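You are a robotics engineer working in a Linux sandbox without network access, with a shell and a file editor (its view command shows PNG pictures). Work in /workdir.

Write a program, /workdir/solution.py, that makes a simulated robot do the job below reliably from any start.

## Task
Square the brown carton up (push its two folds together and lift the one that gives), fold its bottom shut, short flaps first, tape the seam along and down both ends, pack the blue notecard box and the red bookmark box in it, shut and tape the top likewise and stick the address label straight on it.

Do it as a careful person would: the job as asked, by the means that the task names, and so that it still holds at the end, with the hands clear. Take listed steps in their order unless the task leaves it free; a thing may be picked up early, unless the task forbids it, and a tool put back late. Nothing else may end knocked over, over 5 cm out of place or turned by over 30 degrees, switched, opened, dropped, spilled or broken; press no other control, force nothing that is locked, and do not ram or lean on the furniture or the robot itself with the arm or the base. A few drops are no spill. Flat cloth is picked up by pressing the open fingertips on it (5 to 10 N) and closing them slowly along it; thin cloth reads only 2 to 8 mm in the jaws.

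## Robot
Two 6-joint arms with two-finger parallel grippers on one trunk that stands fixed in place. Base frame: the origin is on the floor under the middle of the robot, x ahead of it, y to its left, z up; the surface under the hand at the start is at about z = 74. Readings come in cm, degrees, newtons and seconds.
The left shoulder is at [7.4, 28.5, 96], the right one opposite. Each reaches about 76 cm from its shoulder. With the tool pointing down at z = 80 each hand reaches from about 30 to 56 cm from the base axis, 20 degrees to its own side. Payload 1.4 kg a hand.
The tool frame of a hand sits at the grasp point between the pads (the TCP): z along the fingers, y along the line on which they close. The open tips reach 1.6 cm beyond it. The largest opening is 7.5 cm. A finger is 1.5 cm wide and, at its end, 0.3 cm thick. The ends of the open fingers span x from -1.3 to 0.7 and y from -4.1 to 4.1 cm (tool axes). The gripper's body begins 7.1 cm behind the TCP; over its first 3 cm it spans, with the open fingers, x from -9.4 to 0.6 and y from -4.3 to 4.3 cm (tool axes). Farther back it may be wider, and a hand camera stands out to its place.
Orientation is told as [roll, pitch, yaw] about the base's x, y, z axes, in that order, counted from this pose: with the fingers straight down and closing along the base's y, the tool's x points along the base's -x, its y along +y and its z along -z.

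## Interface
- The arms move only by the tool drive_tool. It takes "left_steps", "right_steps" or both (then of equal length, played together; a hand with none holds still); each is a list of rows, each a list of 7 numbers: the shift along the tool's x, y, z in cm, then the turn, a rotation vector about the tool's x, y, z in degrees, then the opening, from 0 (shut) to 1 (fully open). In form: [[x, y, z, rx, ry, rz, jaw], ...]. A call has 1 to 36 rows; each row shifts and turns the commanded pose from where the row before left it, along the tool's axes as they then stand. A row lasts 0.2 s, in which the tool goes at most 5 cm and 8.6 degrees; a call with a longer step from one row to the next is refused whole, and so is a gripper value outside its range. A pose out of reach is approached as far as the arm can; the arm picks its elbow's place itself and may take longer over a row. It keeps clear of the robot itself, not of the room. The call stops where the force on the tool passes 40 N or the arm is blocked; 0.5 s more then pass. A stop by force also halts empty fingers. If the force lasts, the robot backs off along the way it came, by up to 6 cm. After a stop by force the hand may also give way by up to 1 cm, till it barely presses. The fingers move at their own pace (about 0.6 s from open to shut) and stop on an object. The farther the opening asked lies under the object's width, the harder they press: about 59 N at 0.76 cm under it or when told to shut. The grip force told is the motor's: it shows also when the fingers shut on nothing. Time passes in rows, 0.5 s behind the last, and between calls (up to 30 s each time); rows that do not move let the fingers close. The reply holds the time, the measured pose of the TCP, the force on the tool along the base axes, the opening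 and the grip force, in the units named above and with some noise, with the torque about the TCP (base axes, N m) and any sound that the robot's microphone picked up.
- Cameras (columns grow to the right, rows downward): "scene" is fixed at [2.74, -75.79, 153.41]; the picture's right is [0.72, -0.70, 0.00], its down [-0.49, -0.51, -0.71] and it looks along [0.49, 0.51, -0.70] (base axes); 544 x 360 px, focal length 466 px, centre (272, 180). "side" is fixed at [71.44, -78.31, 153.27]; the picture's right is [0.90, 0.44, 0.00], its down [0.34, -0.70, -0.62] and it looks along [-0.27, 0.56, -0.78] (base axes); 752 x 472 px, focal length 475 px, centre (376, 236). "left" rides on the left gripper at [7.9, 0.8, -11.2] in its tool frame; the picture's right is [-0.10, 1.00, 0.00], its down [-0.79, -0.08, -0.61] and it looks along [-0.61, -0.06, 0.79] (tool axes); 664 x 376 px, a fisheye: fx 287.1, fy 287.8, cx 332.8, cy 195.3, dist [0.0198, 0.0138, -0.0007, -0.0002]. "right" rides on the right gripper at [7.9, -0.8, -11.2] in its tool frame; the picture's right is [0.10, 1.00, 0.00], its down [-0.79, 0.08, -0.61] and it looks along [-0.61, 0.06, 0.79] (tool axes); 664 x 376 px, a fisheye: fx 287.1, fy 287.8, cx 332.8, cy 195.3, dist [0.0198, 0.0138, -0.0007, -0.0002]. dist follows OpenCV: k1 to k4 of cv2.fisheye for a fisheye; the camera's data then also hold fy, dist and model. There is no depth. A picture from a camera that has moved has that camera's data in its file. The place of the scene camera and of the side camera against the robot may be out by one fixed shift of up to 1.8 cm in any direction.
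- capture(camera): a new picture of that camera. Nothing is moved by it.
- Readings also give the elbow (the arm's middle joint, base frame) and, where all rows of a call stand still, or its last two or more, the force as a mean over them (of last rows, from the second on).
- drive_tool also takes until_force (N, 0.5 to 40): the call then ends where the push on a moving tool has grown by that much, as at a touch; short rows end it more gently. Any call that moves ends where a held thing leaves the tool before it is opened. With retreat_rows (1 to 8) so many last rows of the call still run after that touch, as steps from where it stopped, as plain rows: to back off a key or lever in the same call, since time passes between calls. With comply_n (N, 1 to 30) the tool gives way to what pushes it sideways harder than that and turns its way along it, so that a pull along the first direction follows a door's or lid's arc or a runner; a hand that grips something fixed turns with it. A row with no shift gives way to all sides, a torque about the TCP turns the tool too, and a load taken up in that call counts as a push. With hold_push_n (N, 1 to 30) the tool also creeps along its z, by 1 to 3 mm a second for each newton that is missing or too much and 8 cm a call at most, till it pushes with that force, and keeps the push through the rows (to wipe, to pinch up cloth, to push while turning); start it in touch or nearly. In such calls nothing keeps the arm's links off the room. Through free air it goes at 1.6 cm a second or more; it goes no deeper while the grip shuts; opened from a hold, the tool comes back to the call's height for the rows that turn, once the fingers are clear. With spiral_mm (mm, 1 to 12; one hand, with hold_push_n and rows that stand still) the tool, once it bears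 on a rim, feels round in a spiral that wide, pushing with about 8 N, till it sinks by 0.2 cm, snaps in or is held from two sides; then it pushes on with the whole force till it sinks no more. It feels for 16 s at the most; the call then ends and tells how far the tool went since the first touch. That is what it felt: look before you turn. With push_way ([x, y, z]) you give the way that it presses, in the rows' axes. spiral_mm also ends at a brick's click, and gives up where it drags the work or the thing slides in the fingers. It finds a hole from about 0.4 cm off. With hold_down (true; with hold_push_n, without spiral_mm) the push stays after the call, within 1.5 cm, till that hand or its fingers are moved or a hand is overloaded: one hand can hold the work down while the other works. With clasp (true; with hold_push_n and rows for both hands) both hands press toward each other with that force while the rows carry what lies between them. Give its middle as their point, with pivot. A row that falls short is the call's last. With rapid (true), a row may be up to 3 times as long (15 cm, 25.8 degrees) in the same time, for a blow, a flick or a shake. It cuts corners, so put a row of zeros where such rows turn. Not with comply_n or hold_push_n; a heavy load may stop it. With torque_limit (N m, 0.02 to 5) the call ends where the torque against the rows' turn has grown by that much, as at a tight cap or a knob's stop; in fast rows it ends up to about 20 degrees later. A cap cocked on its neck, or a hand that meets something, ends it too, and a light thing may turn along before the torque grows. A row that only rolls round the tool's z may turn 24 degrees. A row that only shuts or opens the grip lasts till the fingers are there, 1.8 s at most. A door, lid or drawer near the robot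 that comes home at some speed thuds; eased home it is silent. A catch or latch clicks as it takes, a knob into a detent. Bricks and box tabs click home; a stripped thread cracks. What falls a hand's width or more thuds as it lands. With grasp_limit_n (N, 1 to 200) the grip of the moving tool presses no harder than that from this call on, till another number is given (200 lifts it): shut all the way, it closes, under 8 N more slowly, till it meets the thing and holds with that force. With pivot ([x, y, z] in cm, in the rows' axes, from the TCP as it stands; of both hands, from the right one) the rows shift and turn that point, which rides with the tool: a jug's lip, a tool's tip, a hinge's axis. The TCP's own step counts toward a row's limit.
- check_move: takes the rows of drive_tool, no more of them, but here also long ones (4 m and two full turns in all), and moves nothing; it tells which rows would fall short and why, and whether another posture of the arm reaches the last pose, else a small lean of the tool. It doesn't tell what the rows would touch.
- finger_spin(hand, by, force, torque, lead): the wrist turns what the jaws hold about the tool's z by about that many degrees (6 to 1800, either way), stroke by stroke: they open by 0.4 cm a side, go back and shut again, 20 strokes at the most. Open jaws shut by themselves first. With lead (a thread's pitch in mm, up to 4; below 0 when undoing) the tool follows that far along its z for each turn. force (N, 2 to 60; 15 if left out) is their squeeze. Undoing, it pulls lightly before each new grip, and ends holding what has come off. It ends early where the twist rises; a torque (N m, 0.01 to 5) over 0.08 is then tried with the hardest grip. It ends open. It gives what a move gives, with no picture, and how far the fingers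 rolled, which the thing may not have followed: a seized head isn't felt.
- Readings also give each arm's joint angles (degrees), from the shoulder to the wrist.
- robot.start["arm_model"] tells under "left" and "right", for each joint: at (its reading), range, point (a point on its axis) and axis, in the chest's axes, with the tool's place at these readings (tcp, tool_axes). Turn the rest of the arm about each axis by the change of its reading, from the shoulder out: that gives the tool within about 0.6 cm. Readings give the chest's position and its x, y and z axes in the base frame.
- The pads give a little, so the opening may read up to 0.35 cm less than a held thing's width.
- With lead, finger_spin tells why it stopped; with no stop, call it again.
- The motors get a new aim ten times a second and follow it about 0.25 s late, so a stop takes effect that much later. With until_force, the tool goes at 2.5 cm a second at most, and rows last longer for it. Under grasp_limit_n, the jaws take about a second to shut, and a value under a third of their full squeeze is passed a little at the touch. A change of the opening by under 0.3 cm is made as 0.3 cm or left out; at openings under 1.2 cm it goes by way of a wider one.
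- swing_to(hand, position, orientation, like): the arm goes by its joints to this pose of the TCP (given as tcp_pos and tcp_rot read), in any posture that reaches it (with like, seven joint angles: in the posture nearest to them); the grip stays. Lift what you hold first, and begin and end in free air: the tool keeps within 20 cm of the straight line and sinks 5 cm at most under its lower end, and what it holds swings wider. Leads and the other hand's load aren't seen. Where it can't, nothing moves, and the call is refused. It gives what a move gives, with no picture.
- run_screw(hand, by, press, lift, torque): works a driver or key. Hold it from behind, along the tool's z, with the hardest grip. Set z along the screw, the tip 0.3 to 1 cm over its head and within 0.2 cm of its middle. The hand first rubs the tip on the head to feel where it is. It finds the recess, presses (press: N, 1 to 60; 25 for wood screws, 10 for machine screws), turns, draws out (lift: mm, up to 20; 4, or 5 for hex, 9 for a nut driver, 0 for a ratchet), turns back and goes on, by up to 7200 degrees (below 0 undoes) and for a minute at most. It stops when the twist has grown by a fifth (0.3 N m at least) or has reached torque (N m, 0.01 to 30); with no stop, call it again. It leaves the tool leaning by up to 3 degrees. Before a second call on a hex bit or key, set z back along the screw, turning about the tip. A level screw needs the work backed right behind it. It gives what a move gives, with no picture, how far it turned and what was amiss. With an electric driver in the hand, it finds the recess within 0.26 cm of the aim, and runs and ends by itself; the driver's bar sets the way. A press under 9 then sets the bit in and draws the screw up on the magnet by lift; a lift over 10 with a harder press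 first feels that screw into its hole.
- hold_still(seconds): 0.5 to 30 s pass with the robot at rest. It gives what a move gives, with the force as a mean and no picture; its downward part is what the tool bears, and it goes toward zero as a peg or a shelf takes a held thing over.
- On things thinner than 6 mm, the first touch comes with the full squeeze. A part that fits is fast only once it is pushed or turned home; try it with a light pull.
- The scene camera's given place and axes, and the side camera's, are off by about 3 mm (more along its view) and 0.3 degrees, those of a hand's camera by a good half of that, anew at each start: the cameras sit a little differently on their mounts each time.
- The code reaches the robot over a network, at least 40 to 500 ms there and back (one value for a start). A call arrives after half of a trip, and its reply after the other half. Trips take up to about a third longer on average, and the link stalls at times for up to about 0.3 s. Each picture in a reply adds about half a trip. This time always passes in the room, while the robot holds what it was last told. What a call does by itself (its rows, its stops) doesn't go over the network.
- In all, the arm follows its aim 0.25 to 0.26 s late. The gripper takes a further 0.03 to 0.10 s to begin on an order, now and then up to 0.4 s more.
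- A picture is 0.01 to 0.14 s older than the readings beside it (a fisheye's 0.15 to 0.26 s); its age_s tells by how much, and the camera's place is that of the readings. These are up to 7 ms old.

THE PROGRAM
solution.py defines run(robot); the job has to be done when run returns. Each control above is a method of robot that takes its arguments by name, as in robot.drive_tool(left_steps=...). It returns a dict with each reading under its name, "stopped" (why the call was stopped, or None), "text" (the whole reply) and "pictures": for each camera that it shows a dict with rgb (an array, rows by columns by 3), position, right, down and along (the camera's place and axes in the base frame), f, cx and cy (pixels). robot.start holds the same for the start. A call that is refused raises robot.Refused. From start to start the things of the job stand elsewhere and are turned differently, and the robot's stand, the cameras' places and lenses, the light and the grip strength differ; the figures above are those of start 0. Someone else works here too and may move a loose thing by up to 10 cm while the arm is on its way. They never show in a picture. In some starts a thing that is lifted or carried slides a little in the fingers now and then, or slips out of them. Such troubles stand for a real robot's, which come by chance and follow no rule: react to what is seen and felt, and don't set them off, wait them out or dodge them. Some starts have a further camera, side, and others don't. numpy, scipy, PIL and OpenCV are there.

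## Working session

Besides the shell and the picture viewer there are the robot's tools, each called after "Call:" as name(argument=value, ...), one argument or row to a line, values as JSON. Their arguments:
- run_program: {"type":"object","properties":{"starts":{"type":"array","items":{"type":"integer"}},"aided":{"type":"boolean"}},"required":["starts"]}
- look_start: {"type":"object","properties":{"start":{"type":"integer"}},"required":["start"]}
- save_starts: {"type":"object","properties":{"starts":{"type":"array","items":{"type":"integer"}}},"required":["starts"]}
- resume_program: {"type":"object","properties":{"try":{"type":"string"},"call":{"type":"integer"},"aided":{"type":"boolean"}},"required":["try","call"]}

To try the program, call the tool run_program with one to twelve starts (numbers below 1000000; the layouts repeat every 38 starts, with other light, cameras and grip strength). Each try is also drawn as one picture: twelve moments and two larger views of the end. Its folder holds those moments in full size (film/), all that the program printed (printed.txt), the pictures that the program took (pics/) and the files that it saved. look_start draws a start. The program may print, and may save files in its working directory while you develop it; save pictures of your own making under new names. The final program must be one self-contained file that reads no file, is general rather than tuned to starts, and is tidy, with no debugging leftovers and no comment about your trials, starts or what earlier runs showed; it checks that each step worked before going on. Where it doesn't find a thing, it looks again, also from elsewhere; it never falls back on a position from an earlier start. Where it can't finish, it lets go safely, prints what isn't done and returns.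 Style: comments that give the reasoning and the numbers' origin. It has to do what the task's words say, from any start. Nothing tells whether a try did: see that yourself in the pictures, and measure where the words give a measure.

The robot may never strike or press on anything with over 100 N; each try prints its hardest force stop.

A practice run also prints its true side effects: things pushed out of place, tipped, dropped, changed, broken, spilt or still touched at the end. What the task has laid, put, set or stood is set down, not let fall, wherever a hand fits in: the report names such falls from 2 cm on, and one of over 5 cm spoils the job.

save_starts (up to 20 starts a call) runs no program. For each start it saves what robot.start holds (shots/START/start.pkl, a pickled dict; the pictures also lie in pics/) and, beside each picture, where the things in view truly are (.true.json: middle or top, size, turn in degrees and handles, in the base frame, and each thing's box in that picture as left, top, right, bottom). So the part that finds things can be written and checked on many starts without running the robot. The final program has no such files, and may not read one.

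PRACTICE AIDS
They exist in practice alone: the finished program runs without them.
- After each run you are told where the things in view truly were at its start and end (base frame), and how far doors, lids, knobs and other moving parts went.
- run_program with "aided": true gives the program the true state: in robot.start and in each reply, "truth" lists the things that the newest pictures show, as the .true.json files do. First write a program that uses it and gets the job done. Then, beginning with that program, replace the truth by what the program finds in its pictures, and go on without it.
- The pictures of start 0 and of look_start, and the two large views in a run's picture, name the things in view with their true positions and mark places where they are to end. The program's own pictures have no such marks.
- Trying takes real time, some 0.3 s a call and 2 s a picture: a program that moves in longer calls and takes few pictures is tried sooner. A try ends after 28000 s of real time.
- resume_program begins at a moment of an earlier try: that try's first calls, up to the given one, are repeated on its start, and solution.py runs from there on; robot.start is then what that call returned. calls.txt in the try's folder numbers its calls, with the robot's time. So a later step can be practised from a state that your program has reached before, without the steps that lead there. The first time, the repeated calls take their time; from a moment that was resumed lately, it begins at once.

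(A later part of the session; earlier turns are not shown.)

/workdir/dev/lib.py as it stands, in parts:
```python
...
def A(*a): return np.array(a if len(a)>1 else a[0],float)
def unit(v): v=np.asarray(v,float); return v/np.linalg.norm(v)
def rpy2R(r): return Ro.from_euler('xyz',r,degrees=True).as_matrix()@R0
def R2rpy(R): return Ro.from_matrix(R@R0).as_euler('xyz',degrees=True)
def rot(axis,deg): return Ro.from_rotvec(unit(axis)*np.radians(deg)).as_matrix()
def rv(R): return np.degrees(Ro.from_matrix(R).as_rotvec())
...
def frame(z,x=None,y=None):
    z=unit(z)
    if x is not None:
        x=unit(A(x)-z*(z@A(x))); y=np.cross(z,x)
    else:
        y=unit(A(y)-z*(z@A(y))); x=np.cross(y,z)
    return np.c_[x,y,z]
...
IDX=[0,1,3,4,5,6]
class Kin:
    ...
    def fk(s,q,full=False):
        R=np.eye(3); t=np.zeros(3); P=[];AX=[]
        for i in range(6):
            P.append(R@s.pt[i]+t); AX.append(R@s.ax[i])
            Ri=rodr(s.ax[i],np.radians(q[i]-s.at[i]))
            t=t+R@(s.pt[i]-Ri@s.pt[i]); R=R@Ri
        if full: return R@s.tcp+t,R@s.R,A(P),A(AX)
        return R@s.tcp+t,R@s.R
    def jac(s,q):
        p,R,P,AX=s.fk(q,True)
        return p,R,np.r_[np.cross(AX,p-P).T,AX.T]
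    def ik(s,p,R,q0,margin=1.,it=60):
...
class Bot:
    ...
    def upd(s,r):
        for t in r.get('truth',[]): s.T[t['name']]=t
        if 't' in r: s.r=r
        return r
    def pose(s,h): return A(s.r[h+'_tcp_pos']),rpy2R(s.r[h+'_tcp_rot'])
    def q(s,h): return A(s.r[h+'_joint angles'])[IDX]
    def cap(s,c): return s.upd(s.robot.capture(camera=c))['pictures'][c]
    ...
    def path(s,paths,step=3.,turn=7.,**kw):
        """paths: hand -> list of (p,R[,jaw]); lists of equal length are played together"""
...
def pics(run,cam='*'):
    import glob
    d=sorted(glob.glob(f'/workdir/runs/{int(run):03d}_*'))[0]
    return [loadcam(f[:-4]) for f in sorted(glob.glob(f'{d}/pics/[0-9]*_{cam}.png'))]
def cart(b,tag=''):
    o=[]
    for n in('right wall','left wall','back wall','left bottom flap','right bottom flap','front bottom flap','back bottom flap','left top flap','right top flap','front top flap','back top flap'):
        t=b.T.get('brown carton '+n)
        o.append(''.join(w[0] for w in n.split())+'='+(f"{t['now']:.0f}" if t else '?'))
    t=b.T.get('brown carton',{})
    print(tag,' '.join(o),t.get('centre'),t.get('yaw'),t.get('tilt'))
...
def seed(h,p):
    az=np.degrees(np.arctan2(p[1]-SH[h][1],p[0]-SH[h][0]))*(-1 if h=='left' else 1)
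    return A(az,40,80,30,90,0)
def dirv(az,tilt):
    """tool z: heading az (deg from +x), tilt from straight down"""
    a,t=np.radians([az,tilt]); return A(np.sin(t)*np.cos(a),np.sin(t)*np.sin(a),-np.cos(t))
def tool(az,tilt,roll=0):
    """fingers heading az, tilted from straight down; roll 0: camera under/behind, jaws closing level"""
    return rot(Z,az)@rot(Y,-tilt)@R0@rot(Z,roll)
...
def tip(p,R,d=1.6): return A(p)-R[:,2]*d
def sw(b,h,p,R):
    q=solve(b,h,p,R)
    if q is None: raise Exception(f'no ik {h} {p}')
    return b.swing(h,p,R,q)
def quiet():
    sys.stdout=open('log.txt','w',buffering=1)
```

Call:
resume_program(
  try="008_start33",
  call=15,
  aided=true,
)

```text
start 33: the program ran to its end; ended at 28 s after 13 calls; force stops 0; side effects: order carton left is still touched; order carton right is still touched; picture: runs/009_start33/film.png
truly, at the start (base frame, cm): brown carton middle [46.6, -14.8, 74.2], turned -90.0 degrees; blue notecard box middle [41.0, 21.1, 75.6], turned 99.0 degrees; brown carton inside top [42.4, -14.8, 81.6], turned -90.0 degrees; red bookmark box middle [41.6, 9.8, 75.3], turned 139.0 degrees; address label middle [56.7, 9.0, 81.5], turned -90.0 degrees; brown carton left bottom flap middle [38.5, -11.5, 74.8], turned to 0.0 degrees (shut 90.0, open 0.0); brown carton front bottom flap middle [38.1, -14.8, 74.2], turned to 0.0 degrees (shut 90.0, open 0.0); brown carton left wall middle [46.6, -11.5, 74.8], turned to 2.0 degrees (shut 90.0, open 0.0); brown carton back bottom flap middle [38.1, -29.2, 75.1], turned to 0.0 degrees (shut 90.0, open 0.0); brown carton back wall middle [46.6, -29.2, 75.1], turned to 178.0 degrees (shut 90.0, open 0.0); brown carton left top flap middle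 [54.7, -11.5, 74.8], turned to 0.0 degrees (shut 90.0, open 0.0); brown carton front top flap middle [55.1, -14.8, 74.2], turned to 0.0 degrees (shut 90.0, open 0.0); brown carton right wall middle [46.6, -32.5, 74.4], turned to 2.0 degrees (shut 90.0, open 0.0); brown carton back top flap middle [55.1, -29.2, 75.1], turned to 0.0 degrees (shut 90.0, open 0.0); label feeder middle [60.2, 9.0, 77.7], turned -90.0 degrees
truly, at the end (base frame, cm): brown carton middle [47.5, -11.9, 74.5], turned -87.0 degrees; blue notecard box middle [41.0, 21.1, 75.6], turned 99.0 degrees; brown carton inside top [43.3, -11.9, 82.0], turned -87.0 degrees; red bookmark box middle [41.6, 9.8, 75.3], turned 139.0 degrees; address label middle [56.7, 9.0, 81.5], turned -90.0 degrees; brown carton left wall middle [47.3, -8.6, 75.1], turned to 2.1 degrees (shut 90.0, open 0.0); brown carton right wall middle [48.5, -29.6, 75.4], turned to 2.1 degrees (shut 90.0, open 0.0); brown carton right bottom flap middle [40.3, -30.0, 75.4], turned to -0.0 degrees (shut 90.0, open 0.0); brown carton left bottom flap middle [39.2, -9.0, 75.1], turned to 0.0 degrees (shut 90.0, open 0.0); brown carton back wall middle [48.3, -26.3, 75.9], turned to 178.0 degrees (shut 90.0, open 0.0); brown carton left top flap middle [55.4, -8.2, 75.1], turned to 0.0 degrees (shut 90.0, open 0.0); brown carton back bottom flap middle [39.8, -26.8, 75.9], turned to 0.0 degrees (shut 90.0, open 0.0); brown carton front bottom flap middle [39.0, -12.3, 74.5], turned to 0.0 degrees (shut 90.0, open 0.0); brown carton front top flap middle [56.0, -11.4, 74.5], turned to 0.0 degrees (shut 90.0, open 0.0); brown carton back top flap middle [56.8, -25.9, 75.9], turned to 0.0 degrees (shut 90.0, open 0.0); red tape gun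 middle [49.5, -52.5, 76.9], turned 9.0 degrees
truly, parts that move: brown carton left bottom flap turns from 90 (shut) to 0 (open) degrees: 0 at the start, 0 to 0 on the way, 0 at the end; brown carton front bottom flap turns from 90 (shut) to 0 (open) degrees: 0 at the start, 0 to 0 on the way, 0 at the end; brown carton left wall turns from 90 (shut) to 0 (open) degrees: 2 at the start, 2 to 2.1 on the way, 2.1 at the end; brown carton back bottom flap turns from 90 (shut) to 0 (open) degrees: 0 at the start, 0 to 0 on the way, 0 at the end; brown carton back wall turns from 90 (shut) to 0 (open) degrees: 178 at the start, 178 to 178 on the way, 178 at the end; brown carton left top flap turns from 90 (shut) to 0 (open) degrees: 0 at the start, 0 to 0 on the way, 0 at the end; brown carton front top flap turns from 90 (shut) to 0 (open) degrees: 0 at the start, 0 to 0 on the way, 0 at the end; brown carton right wall turns from 90 (shut) to 0 (open) degrees: 2 at the start, 2 to 2.1 on the way, 2.1 at the end
```

```bash
cd /workdir; cut -c1-100 $(ls -d runs/* | tail -1)/log.txt | sed 's/r=\[[^]]*\]//; s/ w=.*//; s/lbf.*btf//'
```

```text
 t=17.1 l p=[46.23 -2.45 76.27]  err=[0.2  0.48 0.48] F=[-1.   2.7  1.6]
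 t=17.1 r p=[ 46.77 -38.32  75.78]  err=[ 0.48 -1.68 -0.08] F=[ 1.9 -6.3  0.2] 
 rw=2 lw=2 bw=178 =0 [46.7, -12.9, 74.2] -89.0 0
 t=18.2 l p=[46.26 -2.39 76.24]  err=[0.23 0.84 0.45] F=[-3.1  2.8  3.3]
 t=18.2 r p=[ 46.82 -38.17  75.74]  err=[ 0.53 -2.23 -0.37] F=[ 0.1 -5.5  0.6] 
 rw=2 lw=2 bw=178 =0 [46.7, -12.8, 74.2] -89.0 0
 t=19.3 l p=[46.31 -2.36 76.25]  err=[0.28 1.17 0.46] F=[-1.5  4.8  2.5]
 t=19.3 r p=[ 46.91 -38.    75.73]  err=[ 0.62 -2.76 -0.63] F=[ 1.2 -5.7  0.4] 
 rw=2 lw=2 bw=178 =0 [46.8, -12.7, 74.2] -89.0 0
 t=20.3 l p=[46.41 -2.24 76.27]  err=[0.38 1.59 0.48] F=[-1.6  5.1  3.1]
 t=20.3 r p=[ 47.12 -37.76  75.72]  err=[ 0.83 -3.22 -0.89] F=[ 0.6 -7.2 -0.2] 
 rw=2 lw=2 bw=178 =0 [46.9, -12.5, 74.2] -89.0 0
 t=21.4 l p=[46.45 -2.17 76.24]  err=[0.42 1.96 0.45] F=[-2.3  5.9  3.1]
 t=21.4 r p=[ 47.35 -37.61  75.75]  err=[ 1.06 -3.77 -1.11] F=[ 0.8 -9.3 -1.7] 
 rw=2 lw=2 bw=178 =0 [47.0, -12.4, 74.2] -89.0 0
 t=22.5 l p=[46.51 -2.02 76.2 ]  err=[0.48 2.41 0.41] F=[-2.3  7.4  5.3]
 t=22.5 r p=[ 47.54 -37.37  76.02]  err=[ 1.25 -4.23 -1.09] F=[ 1.  -8.8 -1.1] 
 rw=2 lw=2 bw=178 =0 [47.1, -12.2, 74.3] -88.0 0
 t=23.5 l p=[46.55 -2.01 76.2 ]  err=[0.52 2.72 0.41] F=[-2.3  7.8  5.7]
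 t=23.5 r p=[ 47.69 -37.24  76.1 ]  err=[ 1.4  -4.8  -1.26] F=[ 0.7 -9.9 -1.5] 
 rw=2 lw=2 bw=178 =0 [47.2, -12.1, 74.3] -88.0 1
 t=24.6 l p=[46.56 -2.02 76.22]  err=[0.53 3.01 0.43] F=[-2.4  7.3  6.2]
 t=24.6 r p=[ 47.85 -37.14  76.37]  err=[ 1.56 -5.4  -1.24] F=[  0.5 -11.2  -0.
 rw=2 lw=2 bw=178 =0 [47.3, -12.1, 74.4] -88.0 1
 t=25.7 l p=[46.58 -1.99 76.21]  err=[0.55 3.34 0.42] F=[-2.6  9.   6.7]
 t=25.7 r p=[ 48.07 -37.    76.59]  err=[ 1.78 -5.96 -1.27] F=[  0.1 -10.7  -1.
 rw=2 lw=2 bw=178 =0 [47.4, -12.0, 74.4] -87.0 1
 t=26.9 l p=[46.65 -1.89 76.2 ]  err=[0.62 3.74 0.41] F=[-3.1  9.3  7.5]
 t=26.9 r p=[ 48.41 -36.8   76.85]  err=[ 2.12 -6.46 -1.26] F=[  3.  -13.9  -1.
 rw=2 lw=2 bw=178 =0 [47.5, -11.9, 74.5] -87.0 2
```

```bash
cd /workdir; cat >> dev/lib.py <<'E'
def sh(b,tag=''):
    o=tag
    for h in('left','right'):
        r=b.r; p,R=b.pose(h); f=lambda v:'['+' '.join(f'{x:.1f}' for x in v)+']'
        o+=f" {h[0].upper()} tip{f(p+R[:,2]*1.6)} e{f(p-b.cmd[h][0])} de{f(rv(R@b.cmd[h][1].T))} F{f(r[h+'_wrist_force'])} w{r[h+'_grip_width']:.1f}"
    print(o,b.r['stopped'] or '')
E
cat > solution.py <<'E'
import sys; sys.path.insert(0,'/workdir/dev')
from lib import *
def run(robot):
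    quiet(); b=Bot(robot)
    RL=tool(-45,30,-45); RR=frame(unit([0.2,0.6,-0.8]),x=-X)
    b.cmd={'left':(tip((46.6,-3.5-2.7,74.4),RL),RL),'right':(tip((46.6,-29.4,74.6+2.25),RR),RR)}
    y=-29.4
    for i in range(10):
        y+=1
        b.path({'left':[(tip((46.6,-6.2-.5*i,74.4),RL),RL)],'right':[(tip((46.-.3*i,y,77+.3*i),RR),RR)]},step=0.5); sh(b); cart(b)
    b.cap('side'); b.cap('left'); b.cap('right')
E
```

```text
(no output)
```

Call:
resume_program(
  try="009_start33",
  call=28,
  aided=true,
)

```text
start 33: the program ran to its end; ended at 41 s after 13 calls; force stops 0; side effects: order carton right is still touched; order carton left is still touched; picture: runs/010_start33/film.png
truly, at the start (base frame, cm): brown carton middle [46.6, -14.8, 74.2], turned -90.0 degrees; blue notecard box middle [41.0, 21.1, 75.6], turned 99.0 degrees; brown carton inside top [42.4, -14.8, 81.6], turned -90.0 degrees; red bookmark box middle [41.6, 9.8, 75.3], turned 139.0 degrees; address label middle [56.7, 9.0, 81.5], turned -90.0 degrees; brown carton left bottom flap middle [38.5, -11.5, 74.8], turned to 0.0 degrees (shut 90.0, open 0.0); brown carton front bottom flap middle [38.1, -14.8, 74.2], turned to 0.0 degrees (shut 90.0, open 0.0); brown carton left wall middle [46.6, -11.5, 74.8], turned to 2.0 degrees (shut 90.0, open 0.0); brown carton back bottom flap middle [38.1, -29.2, 75.1], turned to 0.0 degrees (shut 90.0, open 0.0); brown carton back wall middle [46.6, -29.2, 75.1], turned to 178.0 degrees (shut 90.0, open 0.0); brown carton left top flap middle [54.7, -11.5, 74.8], turned to 0.0 degrees (shut 90.0, open 0.0); brown carton front top flap middle [55.1, -14.8, 74.2], turned to 0.0 degrees (shut 90.0, open 0.0); brown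 carton right wall middle [46.6, -32.5, 74.4], turned to 2.0 degrees (shut 90.0, open 0.0); brown carton back top flap middle [55.1, -29.2, 75.1], turned to 0.0 degrees (shut 90.0, open 0.0); label feeder middle [60.2, 9.0, 77.7], turned -90.0 degrees
truly, at the end (base frame, cm): brown carton middle [48.1, -8.8, 75.4], turned -88.0 degrees; blue notecard box middle [41.0, 21.1, 75.6], turned 99.0 degrees; brown carton inside top [43.9, -8.1, 82.8], turned -88.0 degrees; red bookmark box middle [41.6, 9.8, 75.3], turned 139.0 degrees; address label middle [56.7, 9.0, 81.5], turned -90.0 degrees; brown carton left wall middle [48.0, -5.5, 75.7], turned to 2.1 degrees (shut 90.0, open 0.0); brown carton right wall middle [48.8, -26.4, 77.8], turned to 2.1 degrees (shut 90.0, open 0.0); brown carton right bottom flap middle [40.7, -26.7, 77.8], turned to -0.0 degrees (shut 90.0, open 0.0); brown carton left bottom flap middle [39.9, -5.8, 75.7], turned to 0.0 degrees (shut 90.0, open 0.0); brown carton left top flap middle [56.1, -5.2, 75.7], turned to 0.0 degrees (shut 90.0, open 0.0); brown carton back wall middle [48.6, -23.1, 78.1], turned to 178.0 degrees (shut 90.0, open 0.0); brown carton back bottom flap middle [40.1, -23.4, 78.1], turned to 0.0 degrees (shut 90.0, open 0.0); brown carton front bottom flap middle [39.6, -9.1, 75.4], turned to 0.0 degrees (shut 90.0, open 0.0); brown carton front top flap middle [56.6, -8.5, 75.4], turned to 0.0 degrees (shut 90.0, open 0.0); brown carton back top flap middle [57.2, -22.8, 78.1], turned to 0.0 degrees (shut 90.0, open 0.0); label feeder middle [60.2, 9.0, 77.7], turned -90.0 degrees
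truly, parts that move: brown carton left bottom flap turns from 90 (shut) to 0 (open) degrees: 0 at the start, 0 to 0 on the way, 0 at the end; brown carton front bottom flap turns from 90 (shut) to 0 (open) degrees: 0 at the start, 0 to 0 on the way, 0 at the end; brown carton left wall turns from 90 (shut) to 0 (open) degrees: 2 at the start, 2 to 2.1 on the way, 2.1 at the end; brown carton back bottom flap turns from 90 (shut) to 0 (open) degrees: 0 at the start, 0 to 0 on the way, 0 at the end; brown carton back wall turns from 90 (shut) to 0 (open) degrees: 178 at the start, 177.9 to 178 on the way, 178 at the end; brown carton left top flap turns from 90 (shut) to 0 (open) degrees: 0 at the start, 0 to 0 on the way, 0 at the end; brown carton front top flap turns from 90 (shut) to 0 (open) degrees: 0 at the start, 0 to 0 on the way, 0 at the end; brown carton right wall turns from 90 (shut) to 0 (open) degrees: 2 at the start, 2 to 2.1 on the way, 2.1 at the end
```

```bash
cd /workdir; cat $(ls -d runs/* | tail -1)/log.txt | sed 's/lbf.*btf//'; tail -2 runs/009*/calls.txt
```

```text
 L tip[47.2 -2.3 74.8] e[0.6 3.8 0.4] de[6.2 0.6 3.1] F[-1.7 9.3 9.1] w0.0 R tip[48.7 -36.1 75.6] e[2.5 -7.3 -1.2] de[-14.5 -6.4 -3.0] F[0.1 -14.2 0.1] w0.0 
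 rw=2 lw=2 bw=178 =0 [47.5, -11.9, 74.6] -87.0 2
 L tip[47.3 -1.9 74.7] e[0.7 4.6 0.4] de[7.6 0.7 3.9] F[-2.7 10.9 8.7] w0.0 R tip[48.6 -35.7 75.7] e[2.7 -7.9 -1.4] de[-16.0 -6.6 -3.5] F[2.0 -16.1 -0.1] w0.0 
 rw=2 lw=2 bw=178 =0 [47.5, -11.5, 74.6] -88.0 2
 L tip[47.5 -1.6 74.7] e[0.9 5.3 0.4] de[9.0 0.8 4.4] F[-2.0 12.1 8.4] w0.0 R tip[48.5 -35.3 75.9] e[2.9 -8.5 -1.5] de[-17.4 -6.8 -4.1] F[1.4 -16.6 0.0] w0.0 
 rw=2 lw=2 bw=178 =0 [47.6, -11.1, 74.7] -88.0 3
 L tip[47.6 -1.4 74.7] e[0.9 6.0 0.3] de[10.4 0.9 4.7] F[-2.0 12.7 9.1] w0.0 R tip[48.6 -35.0 76.2] e[3.2 -9.1 -1.5] de[-18.8 -7.2 -4.7] F[2.4 -18.8 -0.4] w0.0 
 rw=2 lw=2 bw=178 =0 [47.7, -10.9, 74.8] -88.0 3
 L tip[47.6 -1.4 74.6] e[1.0 6.5 0.3] de[11.6 1.2 4.8] F[-3.1 13.7 8.1] w0.0 R tip[48.7 -34.9 76.5] e[3.7 -9.9 -1.5] de[-20.3 -7.9 -5.5] F[-0.1 -20.3 0.2] w0.0 
 rw=2 lw=2 bw=178 =0 [47.8, -10.8, 74.9] -88.0 4
 L tip[47.6 -1.1 74.6] e[1.0 7.2 0.3] de[13.0 1.2 5.3] F[-2.8 15.2 11.0] w0.0 R tip[48.8 -34.6 76.8] e[4.1 -10.6 -1.5] de[-21.8 -8.7 -6.3] F[0.5 -20.3 0.8] w0.0 
 rw=2 lw=2 bw=178 =0 [47.8, -10.5, 75.0] -88.0 5
 L tip[47.7 -0.8 74.6] e[1.1 8.0 0.3] de[14.6 1.0 5.8] F[-2.8 16.5 9.7] w0.0 R tip[48.9 -34.1 77.1] e[4.4 -11.1 -1.5] de[-22.9 -8.9 -7.0] F[1.8 -21.4 0.0] w0.0 
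 rw=2 lw=2 bw=178 =0 [47.9, -10.1, 75.1] -88.0 5
 L tip[47.8 -0.5 74.5] e[1.2 8.7 0.2] de[16.1 1.2 6.1] F[-2.7 16.7 11.9] w0.0 R tip[48.8 -33.8 77.4] e[4.6 -11.7 -1.5] de[-24.1 -9.4 -7.7] F[1.5 -23.3 1.0] w0.0 
 rw=2 lw=2 bw=178 =0 [48.0, -9.8, 75.2] -88.0 6
 L tip[48.0 0.4 74.5] e[1.4 10.0 0.2] de[19.0 0.8 6.7] F[-1.9 17.9 11.9] w0.0 R tip[48.9 -32.8 77.7] e[5.0 -11.7 -1.5] de[-24.8 -10.1 -8.3] F[0.4 -23.1 1.6] w0.0 
 rw=2 lw=2 bw=178 =0 [48.1, -8.9, 75.3] -88.0 6
 L tip[48.0 0.4 74.5] e[1.4 10.5 0.2] de[19.7 1.1 6.5] F[-3.5 18.9 12.7] w0.0 R tip[48.9 -32.7 78.2] e[5.3 -12.6 -1.3] de[-25.9 -10.4 -9.4] F[0.7 -25.4 2.1] w0.0 
 rw=2 lw=2 bw=178 =0 [48.1, -8.8, 75.4] -88.0 7
27 27.4 s capture
28 27.6 s capture
```

```bash
cd /workdir; python3 - <<'E'
s=open('/workdir/dev/lib.py').read()
s=s.replace("""        if 't' in r: s.r=r
""","""        if 't' in r: s.r=r
        if os.getcwd().startswith('/workdir/runs'):
            with open('replies.pkl','ab') as f: pickle.dump(({k:v for k,v in r.items() if k not in('pictures','text')},dict(s.cmd)),f)
""")
s+='''
def replies(run):
    import glob
    d=sorted(glob.glob(f'/workdir/runs/{int(run):03d}_*'))[0]; o=[]
    with open(d+'/replies.pkl','rb') as f:
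        while True:
            try: o.append(pickle.load(f))
            except EOFError: return o
KP=A(80,80,80,10,10,10)
def loaded(b,h,p,R,F,at=None):
    """the command that leaves the tool at p,R while it presses with F (N, base) at the point at"""
    k=b.kin[h]; q,e=k.ik(A(p),R,b.q(h)); _,_,J=k.jac(q)
    at=p+R[:,2]*1.6 if at is None else at
    tau=(J[:3].T@A(F)+J[3:].T@np.cross(at-p,A(F)))/100
    return k.fk(q+np.degrees(tau/KP))
'''
open('/workdir/dev/lib.py','w').write(s)
E
cat > /tmp/a.py <<'E'
import sys,glob; sys.path.insert(0,'/workdir/dev')
from lib import *
m=pickle.load(open('/workdir/shots/33/start.pkl','rb'))['arm_model']
RL=tool(-45,30,-45); RR=frame(unit([0.2,0.6,-0.8]),x=-X)
for h,Rc,tp,e,de,F in(('left',RL,(48,.4,74.5),(1.4,10.5,.2),(19.7,1.1,6.5),(-3.5,18.9,12.7)),('right',RR,(48.9,-32.7,78.2),(5.3,-12.6,-1.3),(-25.9,-10.4,-9.4),(.7,-25.4,2.1))):
    k=Kin(m[h]); R=Ro.from_rotvec(de,degrees=True).as_matrix()@Rc; p=tip(tp,R)
    q,_=k.ik(p,R,seed(h,p)); qc,_=k.ik(p-A(e),Rc,q); _,_,J=k.jac(q)
    tau=(J[:3].T@A(F)+J[3:].T@np.cross(R[:,2]*1.6,F))/100
    print(q,q-qc,tau,tau/np.radians(q-qc))
E
python3 /tmp/a.py
```

```text
[ 36.58  56.87  70.91  35.21 102.26  37.64] [-5.   -2.89  0.69 15.13 13.98 -4.39] [-6.9  -3.24  1.59  3.08  2.61 -0.83] [ 79.06  64.34 133.37  11.65  10.7   10.8 ]
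[ -8.76  33.44 106.59  16.68  77.9    0.52] [-7.79 -0.62 -2.45 -6.87 24.17 -6.68] [-10.88  -1.67  -2.37  -1.26   4.45  -1.07] [ 80.05 153.03  55.32  10.51  10.55   9.22]
```

```bash
cd /workdir; sed -i 's/^KP=A(80,80,80,10,10,10)/KP=A(80,80,80,10.3,10.3,10.3)/' dev/lib.py; cat > solution.py <<'E'
import sys; sys.path.insert(0,'/workdir/dev')
from lib import *
def run(robot):
    quiet(); b=Bot(robot)
    RL=frame(dirv(0,30),x=-Y); RR=frame(dirv(0,10),x=Y)
    b.path({'left':[(*b.cmd['left'],0)],'right':[(*b.cmd['right'],0)]})
    sw(b,'left',tip((46.6,-1.5,86),RL),RL)
    sw(b,'right',tip((46.6,-42,86),RR),RR)
    b.path({'left':[(tip((46.6,-1.5,74.6),RL),RL)],'right':[(tip((46.6,-42,74.3),RR),RR)]},step=1.5); sh(b)
    for i,F in enumerate([2,4,6,8,11,14,17,20,23,26,29,32]):
        pl=tip((46.6,-3.,74.6),RL); pr=tip((46.6,-40.4,74.3),RR)
        b.path({'left':[loaded(b,'left',pl,RL,-Y*F)],'right':[loaded(b,'right',pr,RR,Y*F)]},step=0.7,turn=2); sh(b,str(F)); cart(b)
        if b.T['brown carton right wall']['now']>10: break
    b.cap('side'); b.cap('left'); b.cap('right')
E
```

```text
(no output)
```

Call:
run_program(
  starts=[33],
  aided=true,
)

```text
start 33: the program crashed; ended at 1 s after 1 calls; force stops 0; side effects: none; picture: runs/011_start33/film.png
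truly, at the start (base frame, cm): brown carton middle [46.6, -14.8, 74.2], turned -90.0 degrees; blue notecard box middle [41.0, 21.1, 75.6], turned 99.0 degrees; brown carton inside top [42.4, -14.8, 81.6], turned -90.0 degrees; red bookmark box middle [41.6, 9.8, 75.3], turned 139.0 degrees; address label middle [56.7, 9.0, 81.5], turned -90.0 degrees; brown carton left bottom flap middle [38.5, -11.5, 74.8], turned to 0.0 degrees (shut 90.0, open 0.0); brown carton front bottom flap middle [38.1, -14.8, 74.2], turned to 0.0 degrees (shut 90.0, open 0.0); brown carton left wall middle [46.6, -11.5, 74.8], turned to 2.0 degrees (shut 90.0, open 0.0); brown carton back bottom flap middle [38.1, -29.2, 75.1], turned to 0.0 degrees (shut 90.0, open 0.0); brown carton back wall middle [46.6, -29.2, 75.1], turned to 178.0 degrees (shut 90.0, open 0.0); brown carton left top flap middle [54.7, -11.5, 74.8], turned to 0.0 degrees (shut 90.0, open 0.0); brown carton front top flap middle [55.1, -14.8, 74.2], turned to 0.0 degrees (shut 90.0, open 0.0); brown carton right wall middle [46.6, -32.5, 74.4], turned to 2.0 degrees (shut 90.0, open 0.0); brown carton back top flap middle [55.1, -29.2, 75.1], turned to 0.0 degrees (shut 90.0, open 0.0); label feeder middle [60.2, 9.0, 77.7], turned -90.0 degrees
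truly, at the end (base frame, cm): brown carton middle [46.6, -14.8, 74.2], turned -90.0 degrees; blue notecard box middle [41.0, 21.1, 75.6], turned 99.0 degrees; brown carton inside top [42.4, -14.8, 81.6], turned -90.0 degrees; red bookmark box middle [41.6, 9.8, 75.3], turned 139.0 degrees; address label middle [56.7, 9.0, 81.5], turned -90.0 degrees; brown carton left bottom flap middle [38.5, -11.5, 74.8], turned to 0.0 degrees (shut 90.0, open 0.0); brown carton front bottom flap middle [38.1, -14.8, 74.2], turned to 0.0 degrees (shut 90.0, open 0.0); brown carton left wall middle [46.6, -11.5, 74.8], turned to 2.0 degrees (shut 90.0, open 0.0); brown carton back bottom flap middle [38.1, -29.2, 75.1], turned to 0.0 degrees (shut 90.0, open 0.0); brown carton back wall middle [46.6, -29.2, 75.1], turned to 178.0 degrees (shut 90.0, open 0.0); brown carton left top flap middle [54.7, -11.5, 74.8], turned to 0.0 degrees (shut 90.0, open 0.0); brown carton front top flap middle [55.1, -14.8, 74.2], turned to 0.0 degrees (shut 90.0, open 0.0); brown carton right wall middle [46.6, -32.5, 74.4], turned to 2.0 degrees (shut 90.0, open 0.0); brown carton back top flap middle [55.1, -29.2, 75.1], turned to 0.0 degrees (shut 90.0, open 0.0); label feeder middle [60.2, 9.0, 77.7], turned -90.0 degrees
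truly, parts that move: brown carton left bottom flap turns from 90 (shut) to 0 (open) degrees: 0 at the start, 0 to 0 on the way, 0 at the end; brown carton front bottom flap turns from 90 (shut) to 0 (open) degrees: 0 at the start, 0 to 0 on the way, 0 at the end; brown carton left wall turns from 90 (shut) to 0 (open) degrees: 2 at the start, 2 to 2 on the way, 2 at the end; brown carton back bottom flap turns from 90 (shut) to 0 (open) degrees: 0 at the start, 0 to 0 on the way, 0 at the end; brown carton back wall turns from 90 (shut) to 0 (open) degrees: 178 at the start, 178 to 178 on the way, 178 at the end; brown carton left top flap turns from 90 (shut) to 0 (open) degrees: 0 at the start, 0 to 0 on the way, 0 at the end; brown carton front top flap turns from 90 (shut) to 0 (open) degrees: 0 at the start, 0 to 0 on the way, 0 at the end; brown carton right wall turns from 90 (shut) to 0 (open) degrees: 2 at the start, 2 to 2 on the way, 2 at the end
Traceback (most recent call last):
  File "solution.py", line 7, in run
    sw(b,'left',tip((46.6,-1.5,86),RL),RL)
    ~~^^^^^^^^^^^^^^^^^^^^^^^^^^^^^^^^^^^^
  File "/workdir/dev/lib.py", line 196, in sw
    if q is None: raise Exception(f'no ik {h} {p}')
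                  ^^^^^^^^^^^^^^^^^^^^^^^^^^^^^^^^^
Exception: no ik left [45.8  -1.5  87.39]
```

```bash
cd /workdir; cat $(ls -d runs/* | tail -1)/log.txt | sed 's/lbf.*btf//'
```

```text
(no output)
```

```bash
cd /workdir; cat > dev/mock.py <<'E'
"""kinematic dry run of solution.py: python3 dev/mock.py START | python3 dev/mock.py rRUN (from the last reply of a run)"""
import sys,glob,runpy; sys.path.insert(0,'/workdir/dev')
from lib import *
import lib
class Refused(Exception): pass
class Mock:
    Refused=Refused
    def __init__(s,arg):
        run=arg.startswith('r')
        st=pickle.load(open(f'/workdir/shots/{0 if run else int(arg)%38}/start.pkl','rb'))
        s.kin={h:Kin(st['arm_model'][h]) for h in('left','right')}; s.pics=st['pictures']
        if run:
            a=arg[1:].split(':'); rs=[r for r,c in replies(a[0]) if 't' in r]
            st={**st,**rs[int(a[1]) if len(a)>1 else -1]}
        else: st['truth']=[t for f in glob.glob(f'/workdir/shots/{int(arg)%38}/pics/*.true.json') for t in json.load(open(f))['things']]
        s.start=st; s.r=dict(st); s.q={h:A(st[h+'_joint angles'])[IDX] for h in s.kin}; s.n=0
    def rep(s):
        s.n+=1; s.r=dict(s.r); s.r['t']+=1
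        for h in s.kin:
            p,R=s.kin[h].fk(s.q[h]); s.r[h+'_tcp_pos']=list(p); s.r[h+'_tcp_rot']=list(R2rpy(R)); s.r[h+'_joint angles']=list(np.insert(s.q[h],2,0))
        s.r['pictures']={}; s.r['stopped']=None; return s.r
    def drive_tool(s,left_steps=None,right_steps=None,rapid=False,**kw):
        for h,rows in(('left',left_steps),('right',right_steps)):
            if rows is None: continue
            assert 1<=len(rows)<=36
            p,R=s.kin[h].fk(s.q[h])
            for r in rows:
                r=A(r); assert np.linalg.norm(r[:3])<=5*(3 if rapid else 1) and np.linalg.norm(r[3:6])<=8.6*(3 if rapid else 1) and 0<=r[6]<=1,r
                p=p+R@r[:3]; R=R@Ro.from_rotvec(r[3:6],degrees=True).as_matrix()
                s.q[h],e=s.kin[h].ik(p,R,s.q[h],0)
                if e>0.3: print('MOCK short',h,p,s.q[h],file=sys.stderr)
            s.r[h+'_grip_width']=7.5*r[6]
        return s.rep()
    def swing_to(s,hand,position,orientation,like=None):
        s.q[hand],e=s.kin[hand].ik(A(position),rpy2R(orientation),A(like)[IDX] if like else seed(hand,position))
        return s.rep()
    def hold_still(s,seconds): return s.rep()
    def capture(s,camera): return {'pictures':{camera:s.pics[camera]},'stopped':None}
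if __name__=='__main__':
    os.makedirs('/tmp/mock',exist_ok=True); os.chdir('/tmp/mock')
    m=Mock(sys.argv[1]); runpy.run_path('/workdir/solution.py')['run'](m); print('mock ok',m.n,file=sys.stderr)
E
sed -i 's/RL=frame(dirv(0,30),x=-Y)/RL=frame(dirv(0,25),y=Y)/' solution.py
python3 - <<'E'
import sys; sys.path.insert(0,'/workdir/dev')
from lib import *
m=pickle.load(open('/workdir/shots/33/start.pkl','rb'))['arm_model']
k=Kin(m['left'])
for t in(20,30,45):
  for nm,R in(('x-',frame(dirv(0,t),x=-Y)),('x+',frame(dirv(0,t),x=Y)),('y',frame(dirv(0,t),y=Y)),('y12',rot(X,-12)@frame(dirv(0,t),y=Y))):
    p=tip((46.6,-3,74.5),R); print(t,nm,*k.ik(p,R,seed('left',p)))
E
```

```text
20 x- [ 39.68  49.28  89.49  25.59 102.6  117.  ] 3.9077840429815383
20 x+ [ 47.43  62.99  62.12  41.06 104.58 -44.35] 0.00031030050179213113
20 y [ 40.61  60.76  63.03  40.78 102.86  38.86] 0.0003028940130432179
20 y12 [37.12 53.63 78.85 24.5  92.9  38.65] 0.0019907883381334295
30 x- [ 42.16  46.29 100.32  10.22 109.6  117.  ] 3.965020014577096
30 x+ [ 49.92  58.35  75.48  25.78 112.49 -44.18] 0.0001405531665348932
30 y [ 43.09  54.04  78.65  24.45 109.97  39.01] 0.00017208566865284348
30 y12 [ 39.67  48.59  91.67   9.2  100.4   40.05] 0.008812318859754085
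45 x- [ 45.84  46.52 112.43 -13.81 120.47 117.  ] 3.2373733747653355
45 x+ [ 53.48  56.43  89.28   3.53 124.62 -46.33] 0.0004331147039202101
45 y [ 46.97  49.28  95.69   0.72 121.12  37.14] 0.0006205703316485132
45 y12 [ 43.93  45.87 105.72 -13.06 112.61  40.25] 0.0032516516307254106
```

```bash
cd /workdir; sed -i 's/RL=frame(dirv(0,25),y=Y)/RL=rot(X,-14)@frame(dirv(0,15),y=Y)/' solution.py; python3 dev/mock.py 33
```

```text
mock ok 16
```

Call:
run_program(
  starts=[33],
  aided=true,
)

```text
start 33: the program ran to its end; ended at 25 s after 19 calls; force stops 0; side effects: none; picture: runs/012_start33/film.png
truly, at the start (base frame, cm): brown carton middle [46.6, -14.8, 74.2], turned -90.0 degrees; blue notecard box middle [41.0, 21.1, 75.6], turned 99.0 degrees; brown carton inside top [42.4, -14.8, 81.6], turned -90.0 degrees; red bookmark box middle [41.6, 9.8, 75.3], turned 139.0 degrees; address label middle [56.7, 9.0, 81.5], turned -90.0 degrees; brown carton left bottom flap middle [38.5, -11.5, 74.8], turned to 0.0 degrees (shut 90.0, open 0.0); brown carton front bottom flap middle [38.1, -14.8, 74.2], turned to 0.0 degrees (shut 90.0, open 0.0); brown carton left wall middle [46.6, -11.5, 74.8], turned to 2.0 degrees (shut 90.0, open 0.0); brown carton back bottom flap middle [38.1, -29.2, 75.1], turned to 0.0 degrees (shut 90.0, open 0.0); brown carton back wall middle [46.6, -29.2, 75.1], turned to 178.0 degrees (shut 90.0, open 0.0); brown carton left top flap middle [54.7, -11.5, 74.8], turned to 0.0 degrees (shut 90.0, open 0.0); brown carton front top flap middle [55.1, -14.8, 74.2], turned to 0.0 degrees (shut 90.0, open 0.0); brown carton right wall middle [46.6, -32.5, 74.4], turned to 2.0 degrees (shut 90.0, open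 0.0); brown carton back top flap middle [55.1, -29.2, 75.1], turned to 0.0 degrees (shut 90.0, open 0.0); label feeder middle [60.2, 9.0, 77.7], turned -90.0 degrees
truly, at the end (base frame, cm): brown carton middle [47.3, -6.7, 74.2], turned -94.0 degrees; blue notecard box middle [41.0, 21.1, 75.6], turned 99.0 degrees; brown carton inside top [43.1, -6.4, 81.6], turned -94.0 degrees; red bookmark box middle [41.6, 10.1, 75.3], turned 138.0 degrees; address label middle [56.7, 9.0, 81.5], turned -90.0 degrees; brown carton back bottom flap middle [37.8, -20.6, 75.1], turned to 0.0 degrees (shut 90.0, open 0.0); brown carton back wall middle [46.3, -21.2, 75.1], turned to 178.0 degrees (shut 90.0, open 0.0); brown carton back top flap middle [54.7, -21.8, 75.1], turned to 0.0 degrees (shut 90.0, open 0.0); brown carton front bottom flap middle [38.8, -6.1, 74.2], turned to 0.0 degrees (shut 90.0, open 0.0); brown carton left wall middle [47.5, -3.5, 74.8], turned to 2.0 degrees (shut 90.0, open 0.0); brown carton left bottom flap middle [39.4, -2.9, 74.8], turned to 0.0 degrees (shut 90.0, open 0.0); brown carton front top flap middle [55.8, -7.3, 74.2], turned to 0.0 degrees (shut 90.0, open 0.0); brown carton left top flap middle [55.6, -4.0, 74.8], turned to 0.0 degrees (shut 90.0, open 0.0); red tape gun middle [49.5, -52.6, 76.9], turned 10.0 degrees; label feeder middle [60.2, 9.0, 77.7], turned -90.0 degrees; carton leaflet middle [87.0, -22.0, 87.3], turned -90.0 degrees
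truly, parts that move: brown carton left bottom flap turns from 90 (shut) to 0 (open) degrees: 0 at the start, 0 to 0 on the way, 0 at the end; brown carton front bottom flap turns from 90 (shut) to 0 (open) degrees: 0 at the start, 0 to 0 on the way, 0 at the end; brown carton left wall turns from 90 (shut) to 0 (open) degrees: 2 at the start, 2 to 2 on the way, 2 at the end; brown carton back bottom flap turns from 90 (shut) to 0 (open) degrees: 0 at the start, 0 to 0 on the way, 0 at the end; brown carton back wall turns from 90 (shut) to 0 (open) degrees: 178 at the start, 178 to 178 on the way, 178 at the end; brown carton left top flap turns from 90 (shut) to 0 (open) degrees: 0 at the start, 0 to 0 on the way, 0 at the end; brown carton front top flap turns from 90 (shut) to 0 (open) degrees: 0 at the start, 0 to 0 on the way, 0 at the end; brown carton right wall turns from 90 (shut) to 0 (open) degrees: 2 at the start, 2 to 2 on the way, 2 at the end
```

```bash
cd /workdir; cat $(ls -d runs/* | tail -1)/log.txt | sed 's/lbf.*btf//'
```

```text
 L tip[46.6 -1.5 74.9] e[0.0 0.0 0.3] de[-0.0 -0.3 0.3] F[0.4 -0.1 0.2] w0.0 R tip[46.6 -42.2 74.4] e[-0.0 -0.2 0.1] de[-0.1 -0.0 0.1] F[-3.1 1.6 1.7] w0.0 
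2 L tip[46.8 -4.3 75.3] e[0.0 0.1 0.1] de[-0.1 -0.1 0.2] F[1.5 -0.6 -0.7] w0.0 R tip[46.3 -39.5 74.2] e[0.0 -0.3 -0.1] de[-0.2 0.2 -0.3] F[0.6 -0.2 -0.3] w0.0 
 rw=2 lw=2 bw=178 =0 [46.6, -14.2, 74.2] -90.0 0
4 L tip[46.8 -4.7 75.6] e[0.1 1.0 -0.2] de[1.7 0.4 0.5] F[0.3 1.8 0.5] w0.0 R tip[46.2 -39.3 74.2] e[0.2 -1.2 -0.1] de[-2.4 -0.4 -1.0] F[0.6 -2.1 0.6] w0.0 
 rw=2 lw=2 bw=178 =0 [46.6, -14.0, 74.2] -90.0 0
6 L tip[46.8 -6.9 76.4] e[-0.0 0.2 -0.1] de[0.6 -0.0 0.1] F[-1.8 0.8 0.1] w0.0 R tip[45.7 -37.3 74.4] e[0.1 -0.4 0.0] de[-0.6 -0.0 -0.5] F[0.7 -0.1 0.1] w0.0 
 rw=2 lw=2 bw=178 =0 [46.7, -12.0, 74.2] -91.0 0
8 L tip[46.9 -8.4 77.1] e[0.0 0.1 -0.1] de[0.2 0.2 -0.0] F[-1.7 1.7 -0.2] w0.0 R tip[45.4 -36.1 74.4] e[0.2 -0.4 0.0] de[-0.7 -0.4 -0.5] F[1.7 -1.5 -0.6] w0.0 
 rw=2 lw=2 bw=178 =0 [46.8, -10.7, 74.2] -92.0 0
11 L tip[46.6 -10.1 77.8] e[-0.1 0.3 -0.5] de[0.8 0.6 0.1] F[0.4 0.3 0.1] w0.0 R tip[44.8 -34.4 74.7] e[0.2 -0.5 0.1] de[-0.8 -0.2 -0.4] F[-0.7 0.0 0.8] w0.0 
 rw=2 lw=2 bw=178 =0 [47.0, -9.2, 74.2] -92.0 0
14 L tip[46.5 -12.0 79.0] e[0.0 0.3 -0.5] de[0.4 0.4 0.2] F[-2.4 2.0 -0.1] w0.0 R tip[44.1 -32.7 74.9] e[0.1 -0.4 0.0] de[-0.6 -0.3 -0.2] F[0.3 -0.2 -0.6] w0.0 
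 rw=2 lw=2 bw=178 =0 [47.2, -7.6, 74.2] -94.0 0
17 L tip[46.2 -14.1 80.5] e[0.0 0.1 -0.3] de[0.5 0.1 0.1] F[-0.8 -0.2 0.6] w0.0 R tip[43.6 -31.0 75.3] e[0.2 -0.2 0.1] de[-0.4 -0.3 -0.1] F[2.8 -0.7 -1.5] w0.0 
 rw=2 lw=2 bw=178 =0 [47.3, -6.8, 74.2] -94.0 0
20 L tip[45.9 -15.8 81.8] e[0.1 0.2 -0.4] de[0.6 -0.0 0.1] F[1.3 -1.2 -0.1] w0.0 R tip[42.8 -29.4 75.7] e[-0.0 -0.2 0.1] de[-0.2 -0.2 -0.2] F[1.2 -0.7 -0.1] w0.0 
 rw=2 lw=2 bw=178 =0 [47.3, -6.7, 74.2] -94.0 0
23 L tip[45.3 -17.5 83.0] e[0.0 0.2 -0.7] de[0.7 0.3 0.3] F[-1.8 1.3 -0.5] w0.0 R tip[42.2 -27.9 76.1] e[0.0 -0.2 0.0] de[-0.3 -0.1 -0.0] F[-0.5 -0.2 0.5] w0.0 
 rw=2 lw=2 bw=178 =0 [47.3, -6.7, 74.2] -94.0 0
26 L tip[44.7 -19.1 84.7] e[0.0 0.2 -0.5] de[0.5 0.2 0.1] F[-2.4 1.6 0.1] w0.0 R tip[41.5 -26.4 76.5] e[-0.0 -0.1 -0.1] de[-0.2 0.0 -0.3] F[-1.0 0.1 1.2] w0.0 
 rw=2 lw=2 bw=178 =0 [47.3, -6.7, 74.2] -94.0 0
29 L tip[43.9 -20.7 86.1] e[-0.1 0.2 -0.7] de[0.9 0.3 0.1] F[0.0 -0.2 -0.3] w0.0 R tip[40.9 -25.1 77.3] e[0.0 -0.2 0.1] de[-0.1 -0.0 -0.2] F[-3.0 0.4 1.1] w0.0 
 rw=2 lw=2 bw=178 =0 [47.3, -6.7, 74.2] -94.0 0
32 L tip[43.1 -22.1 87.8] e[-0.0 0.2 -0.5] de[0.8 0.3 0.2] F[1.2 -1.3 -0.3] w0.0 R tip[40.3 -23.7 77.8] e[0.0 -0.2 -0.0] de[-0.4 -0.2 0.1] F[0.4 -0.4 -0.9] w0.0 
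 rw=2 lw=2 bw=178 =0 [47.3, -6.7, 74.2] -94.0 0
```

```bash
cd /workdir; cat > solution.py <<'E'
import sys; sys.path.insert(0,'/workdir/dev')
from lib import *
def run(robot):
    quiet(); b=Bot(robot)
    RL=rot(X,-14)@frame(dirv(0,15),y=Y); RR=frame(dirv(0,10),x=Y)
    b.path({'left':[(*b.cmd['left'],0)],'right':[(*b.cmd['right'],0)]})
    sw(b,'left',tip((46.6,-1.5,86),RL),RL)
    sw(b,'right',tip((46.6,-42,86),RR),RR)
    b.path({'left':[(tip((46.6,-2.5,74.2),RL),RL)],'right':[(tip((46.6,-42,74.1),RR),RR)]},step=1.5); sh(b)
    for i,F in enumerate([2,4,6,8,11,14,17,20,23,26,29,32]):
        pl=tip((46.6,-3.5,74.4),RL); pr=tip((46.6,-40.0,74.2),RR)
        b.path({'left':[loaded(b,'left',pl,RL,-Y*F-Z*(2+.1*F))],'right':[loaded(b,'right',pr,RR,Y*F-Z*1)]},step=0.7,turn=2); sh(b,str(F)); cart(b)
        if b.T['brown carton right wall']['now']>10 or b.pose('left')[0][1]<-6: break
    b.cap('side'); b.cap('left'); b.cap('right')
E
python3 dev/mock.py 33
```

```text
mock ok 7
```

Call:
run_program(
  starts=[33],
  aided=true,
)

```text
start 33: the program ran to its end; ended at 23 s after 19 calls; force stops 0; side effects: order carton left is still touched; order carton back is still touched; picture: runs/013_start33/film.png
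truly, at the start (base frame, cm): brown carton middle [46.6, -14.8, 74.2], turned -90.0 degrees; blue notecard box middle [41.0, 21.1, 75.6], turned 99.0 degrees; brown carton inside top [42.4, -14.8, 81.6], turned -90.0 degrees; red bookmark box middle [41.6, 9.8, 75.3], turned 139.0 degrees; address label middle [56.7, 9.0, 81.5], turned -90.0 degrees; brown carton left bottom flap middle [38.5, -11.5, 74.8], turned to 0.0 degrees (shut 90.0, open 0.0); brown carton front bottom flap middle [38.1, -14.8, 74.2], turned to 0.0 degrees (shut 90.0, open 0.0); brown carton left wall middle [46.6, -11.5, 74.8], turned to 2.0 degrees (shut 90.0, open 0.0); brown carton back bottom flap middle [38.1, -29.2, 75.1], turned to 0.0 degrees (shut 90.0, open 0.0); brown carton back wall middle [46.6, -29.2, 75.1], turned to 178.0 degrees (shut 90.0, open 0.0); brown carton left top flap middle [54.7, -11.5, 74.8], turned to 0.0 degrees (shut 90.0, open 0.0); brown carton front top flap middle [55.1, -14.8, 74.2], turned to 0.0 degrees (shut 90.0, open 0.0); brown carton right wall middle [46.6, -32.5, 74.4], turned to 2.0 degrees (shut 90.0, open 0.0); brown carton back top flap middle [55.1, -29.2, 75.1], turned to 0.0 degrees (shut 90.0, open 0.0); label feeder middle [60.2, 9.0, 77.7], turned -90.0 degrees
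truly, at the end (base frame, cm): brown carton middle [46.7, -14.0, 74.2], turned -91.0 degrees; blue notecard box middle [41.0, 21.1, 75.6], turned 99.0 degrees; brown carton inside top [42.5, -13.9, 81.6], turned -91.0 degrees; red bookmark box middle [41.6, 9.8, 75.3], turned 139.0 degrees; address label middle [56.7, 9.0, 81.5], turned -90.0 degrees; brown carton left wall middle [46.8, -10.7, 74.8], turned to 2.0 degrees (shut 90.0, open 0.0); brown carton left bottom flap middle [38.7, -10.6, 74.8], turned to 0.0 degrees (shut 90.0, open 0.0); brown carton back wall middle [46.6, -28.5, 75.1], turned to 178.0 degrees (shut 90.0, open 0.0); brown carton left top flap middle [54.9, -10.8, 74.8], turned to 0.0 degrees (shut 90.0, open 0.0); brown carton front bottom flap middle [38.2, -13.9, 74.2], turned to 0.0 degrees (shut 90.0, open 0.0); brown carton back bottom flap middle [38.0, -28.4, 75.1], turned to 0.0 degrees (shut 90.0, open 0.0); red tape gun middle [49.5, -52.6, 76.9], turned 10.0 degrees; brown carton back top flap middle [55.1, -28.6, 75.1], turned to 0.0 degrees (shut 90.0, open 0.0); brown carton front top flap middle [55.3, -14.1, 74.2], turned to 0.0 degrees (shut 90.0, open 0.0); label feeder middle [60.2, 9.0, 77.7], turned -90.0 degrees; carton leaflet middle [87.0, -22.0, 87.3], turned -90.0 degrees
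truly, parts that move: brown carton left bottom flap turns from 90 (shut) to 0 (open) degrees: 0 at the start, 0 to 0 on the way, 0 at the end; brown carton front bottom flap turns from 90 (shut) to 0 (open) degrees: 0 at the start, 0 to 0 on the way, 0 at the end; brown carton left wall turns from 90 (shut) to 0 (open) degrees: 2 at the start, 2 to 2 on the way, 2 at the end; brown carton back bottom flap turns from 90 (shut) to 0 (open) degrees: 0 at the start, 0 to 0 on the way, 0 at the end; brown carton back wall turns from 90 (shut) to 0 (open) degrees: 178 at the start, 178 to 178 on the way, 178 at the end; brown carton left top flap turns from 90 (shut) to 0 (open) degrees: 0 at the start, 0 to 0 on the way, 0 at the end; brown carton front top flap turns from 90 (shut) to 0 (open) degrees: 0 at the start, 0 to 0 on the way, 0 at the end; brown carton right wall turns from 90 (shut) to 0 (open) degrees: 2 at the start, 2 to 2 on the way, 2 at the end
```

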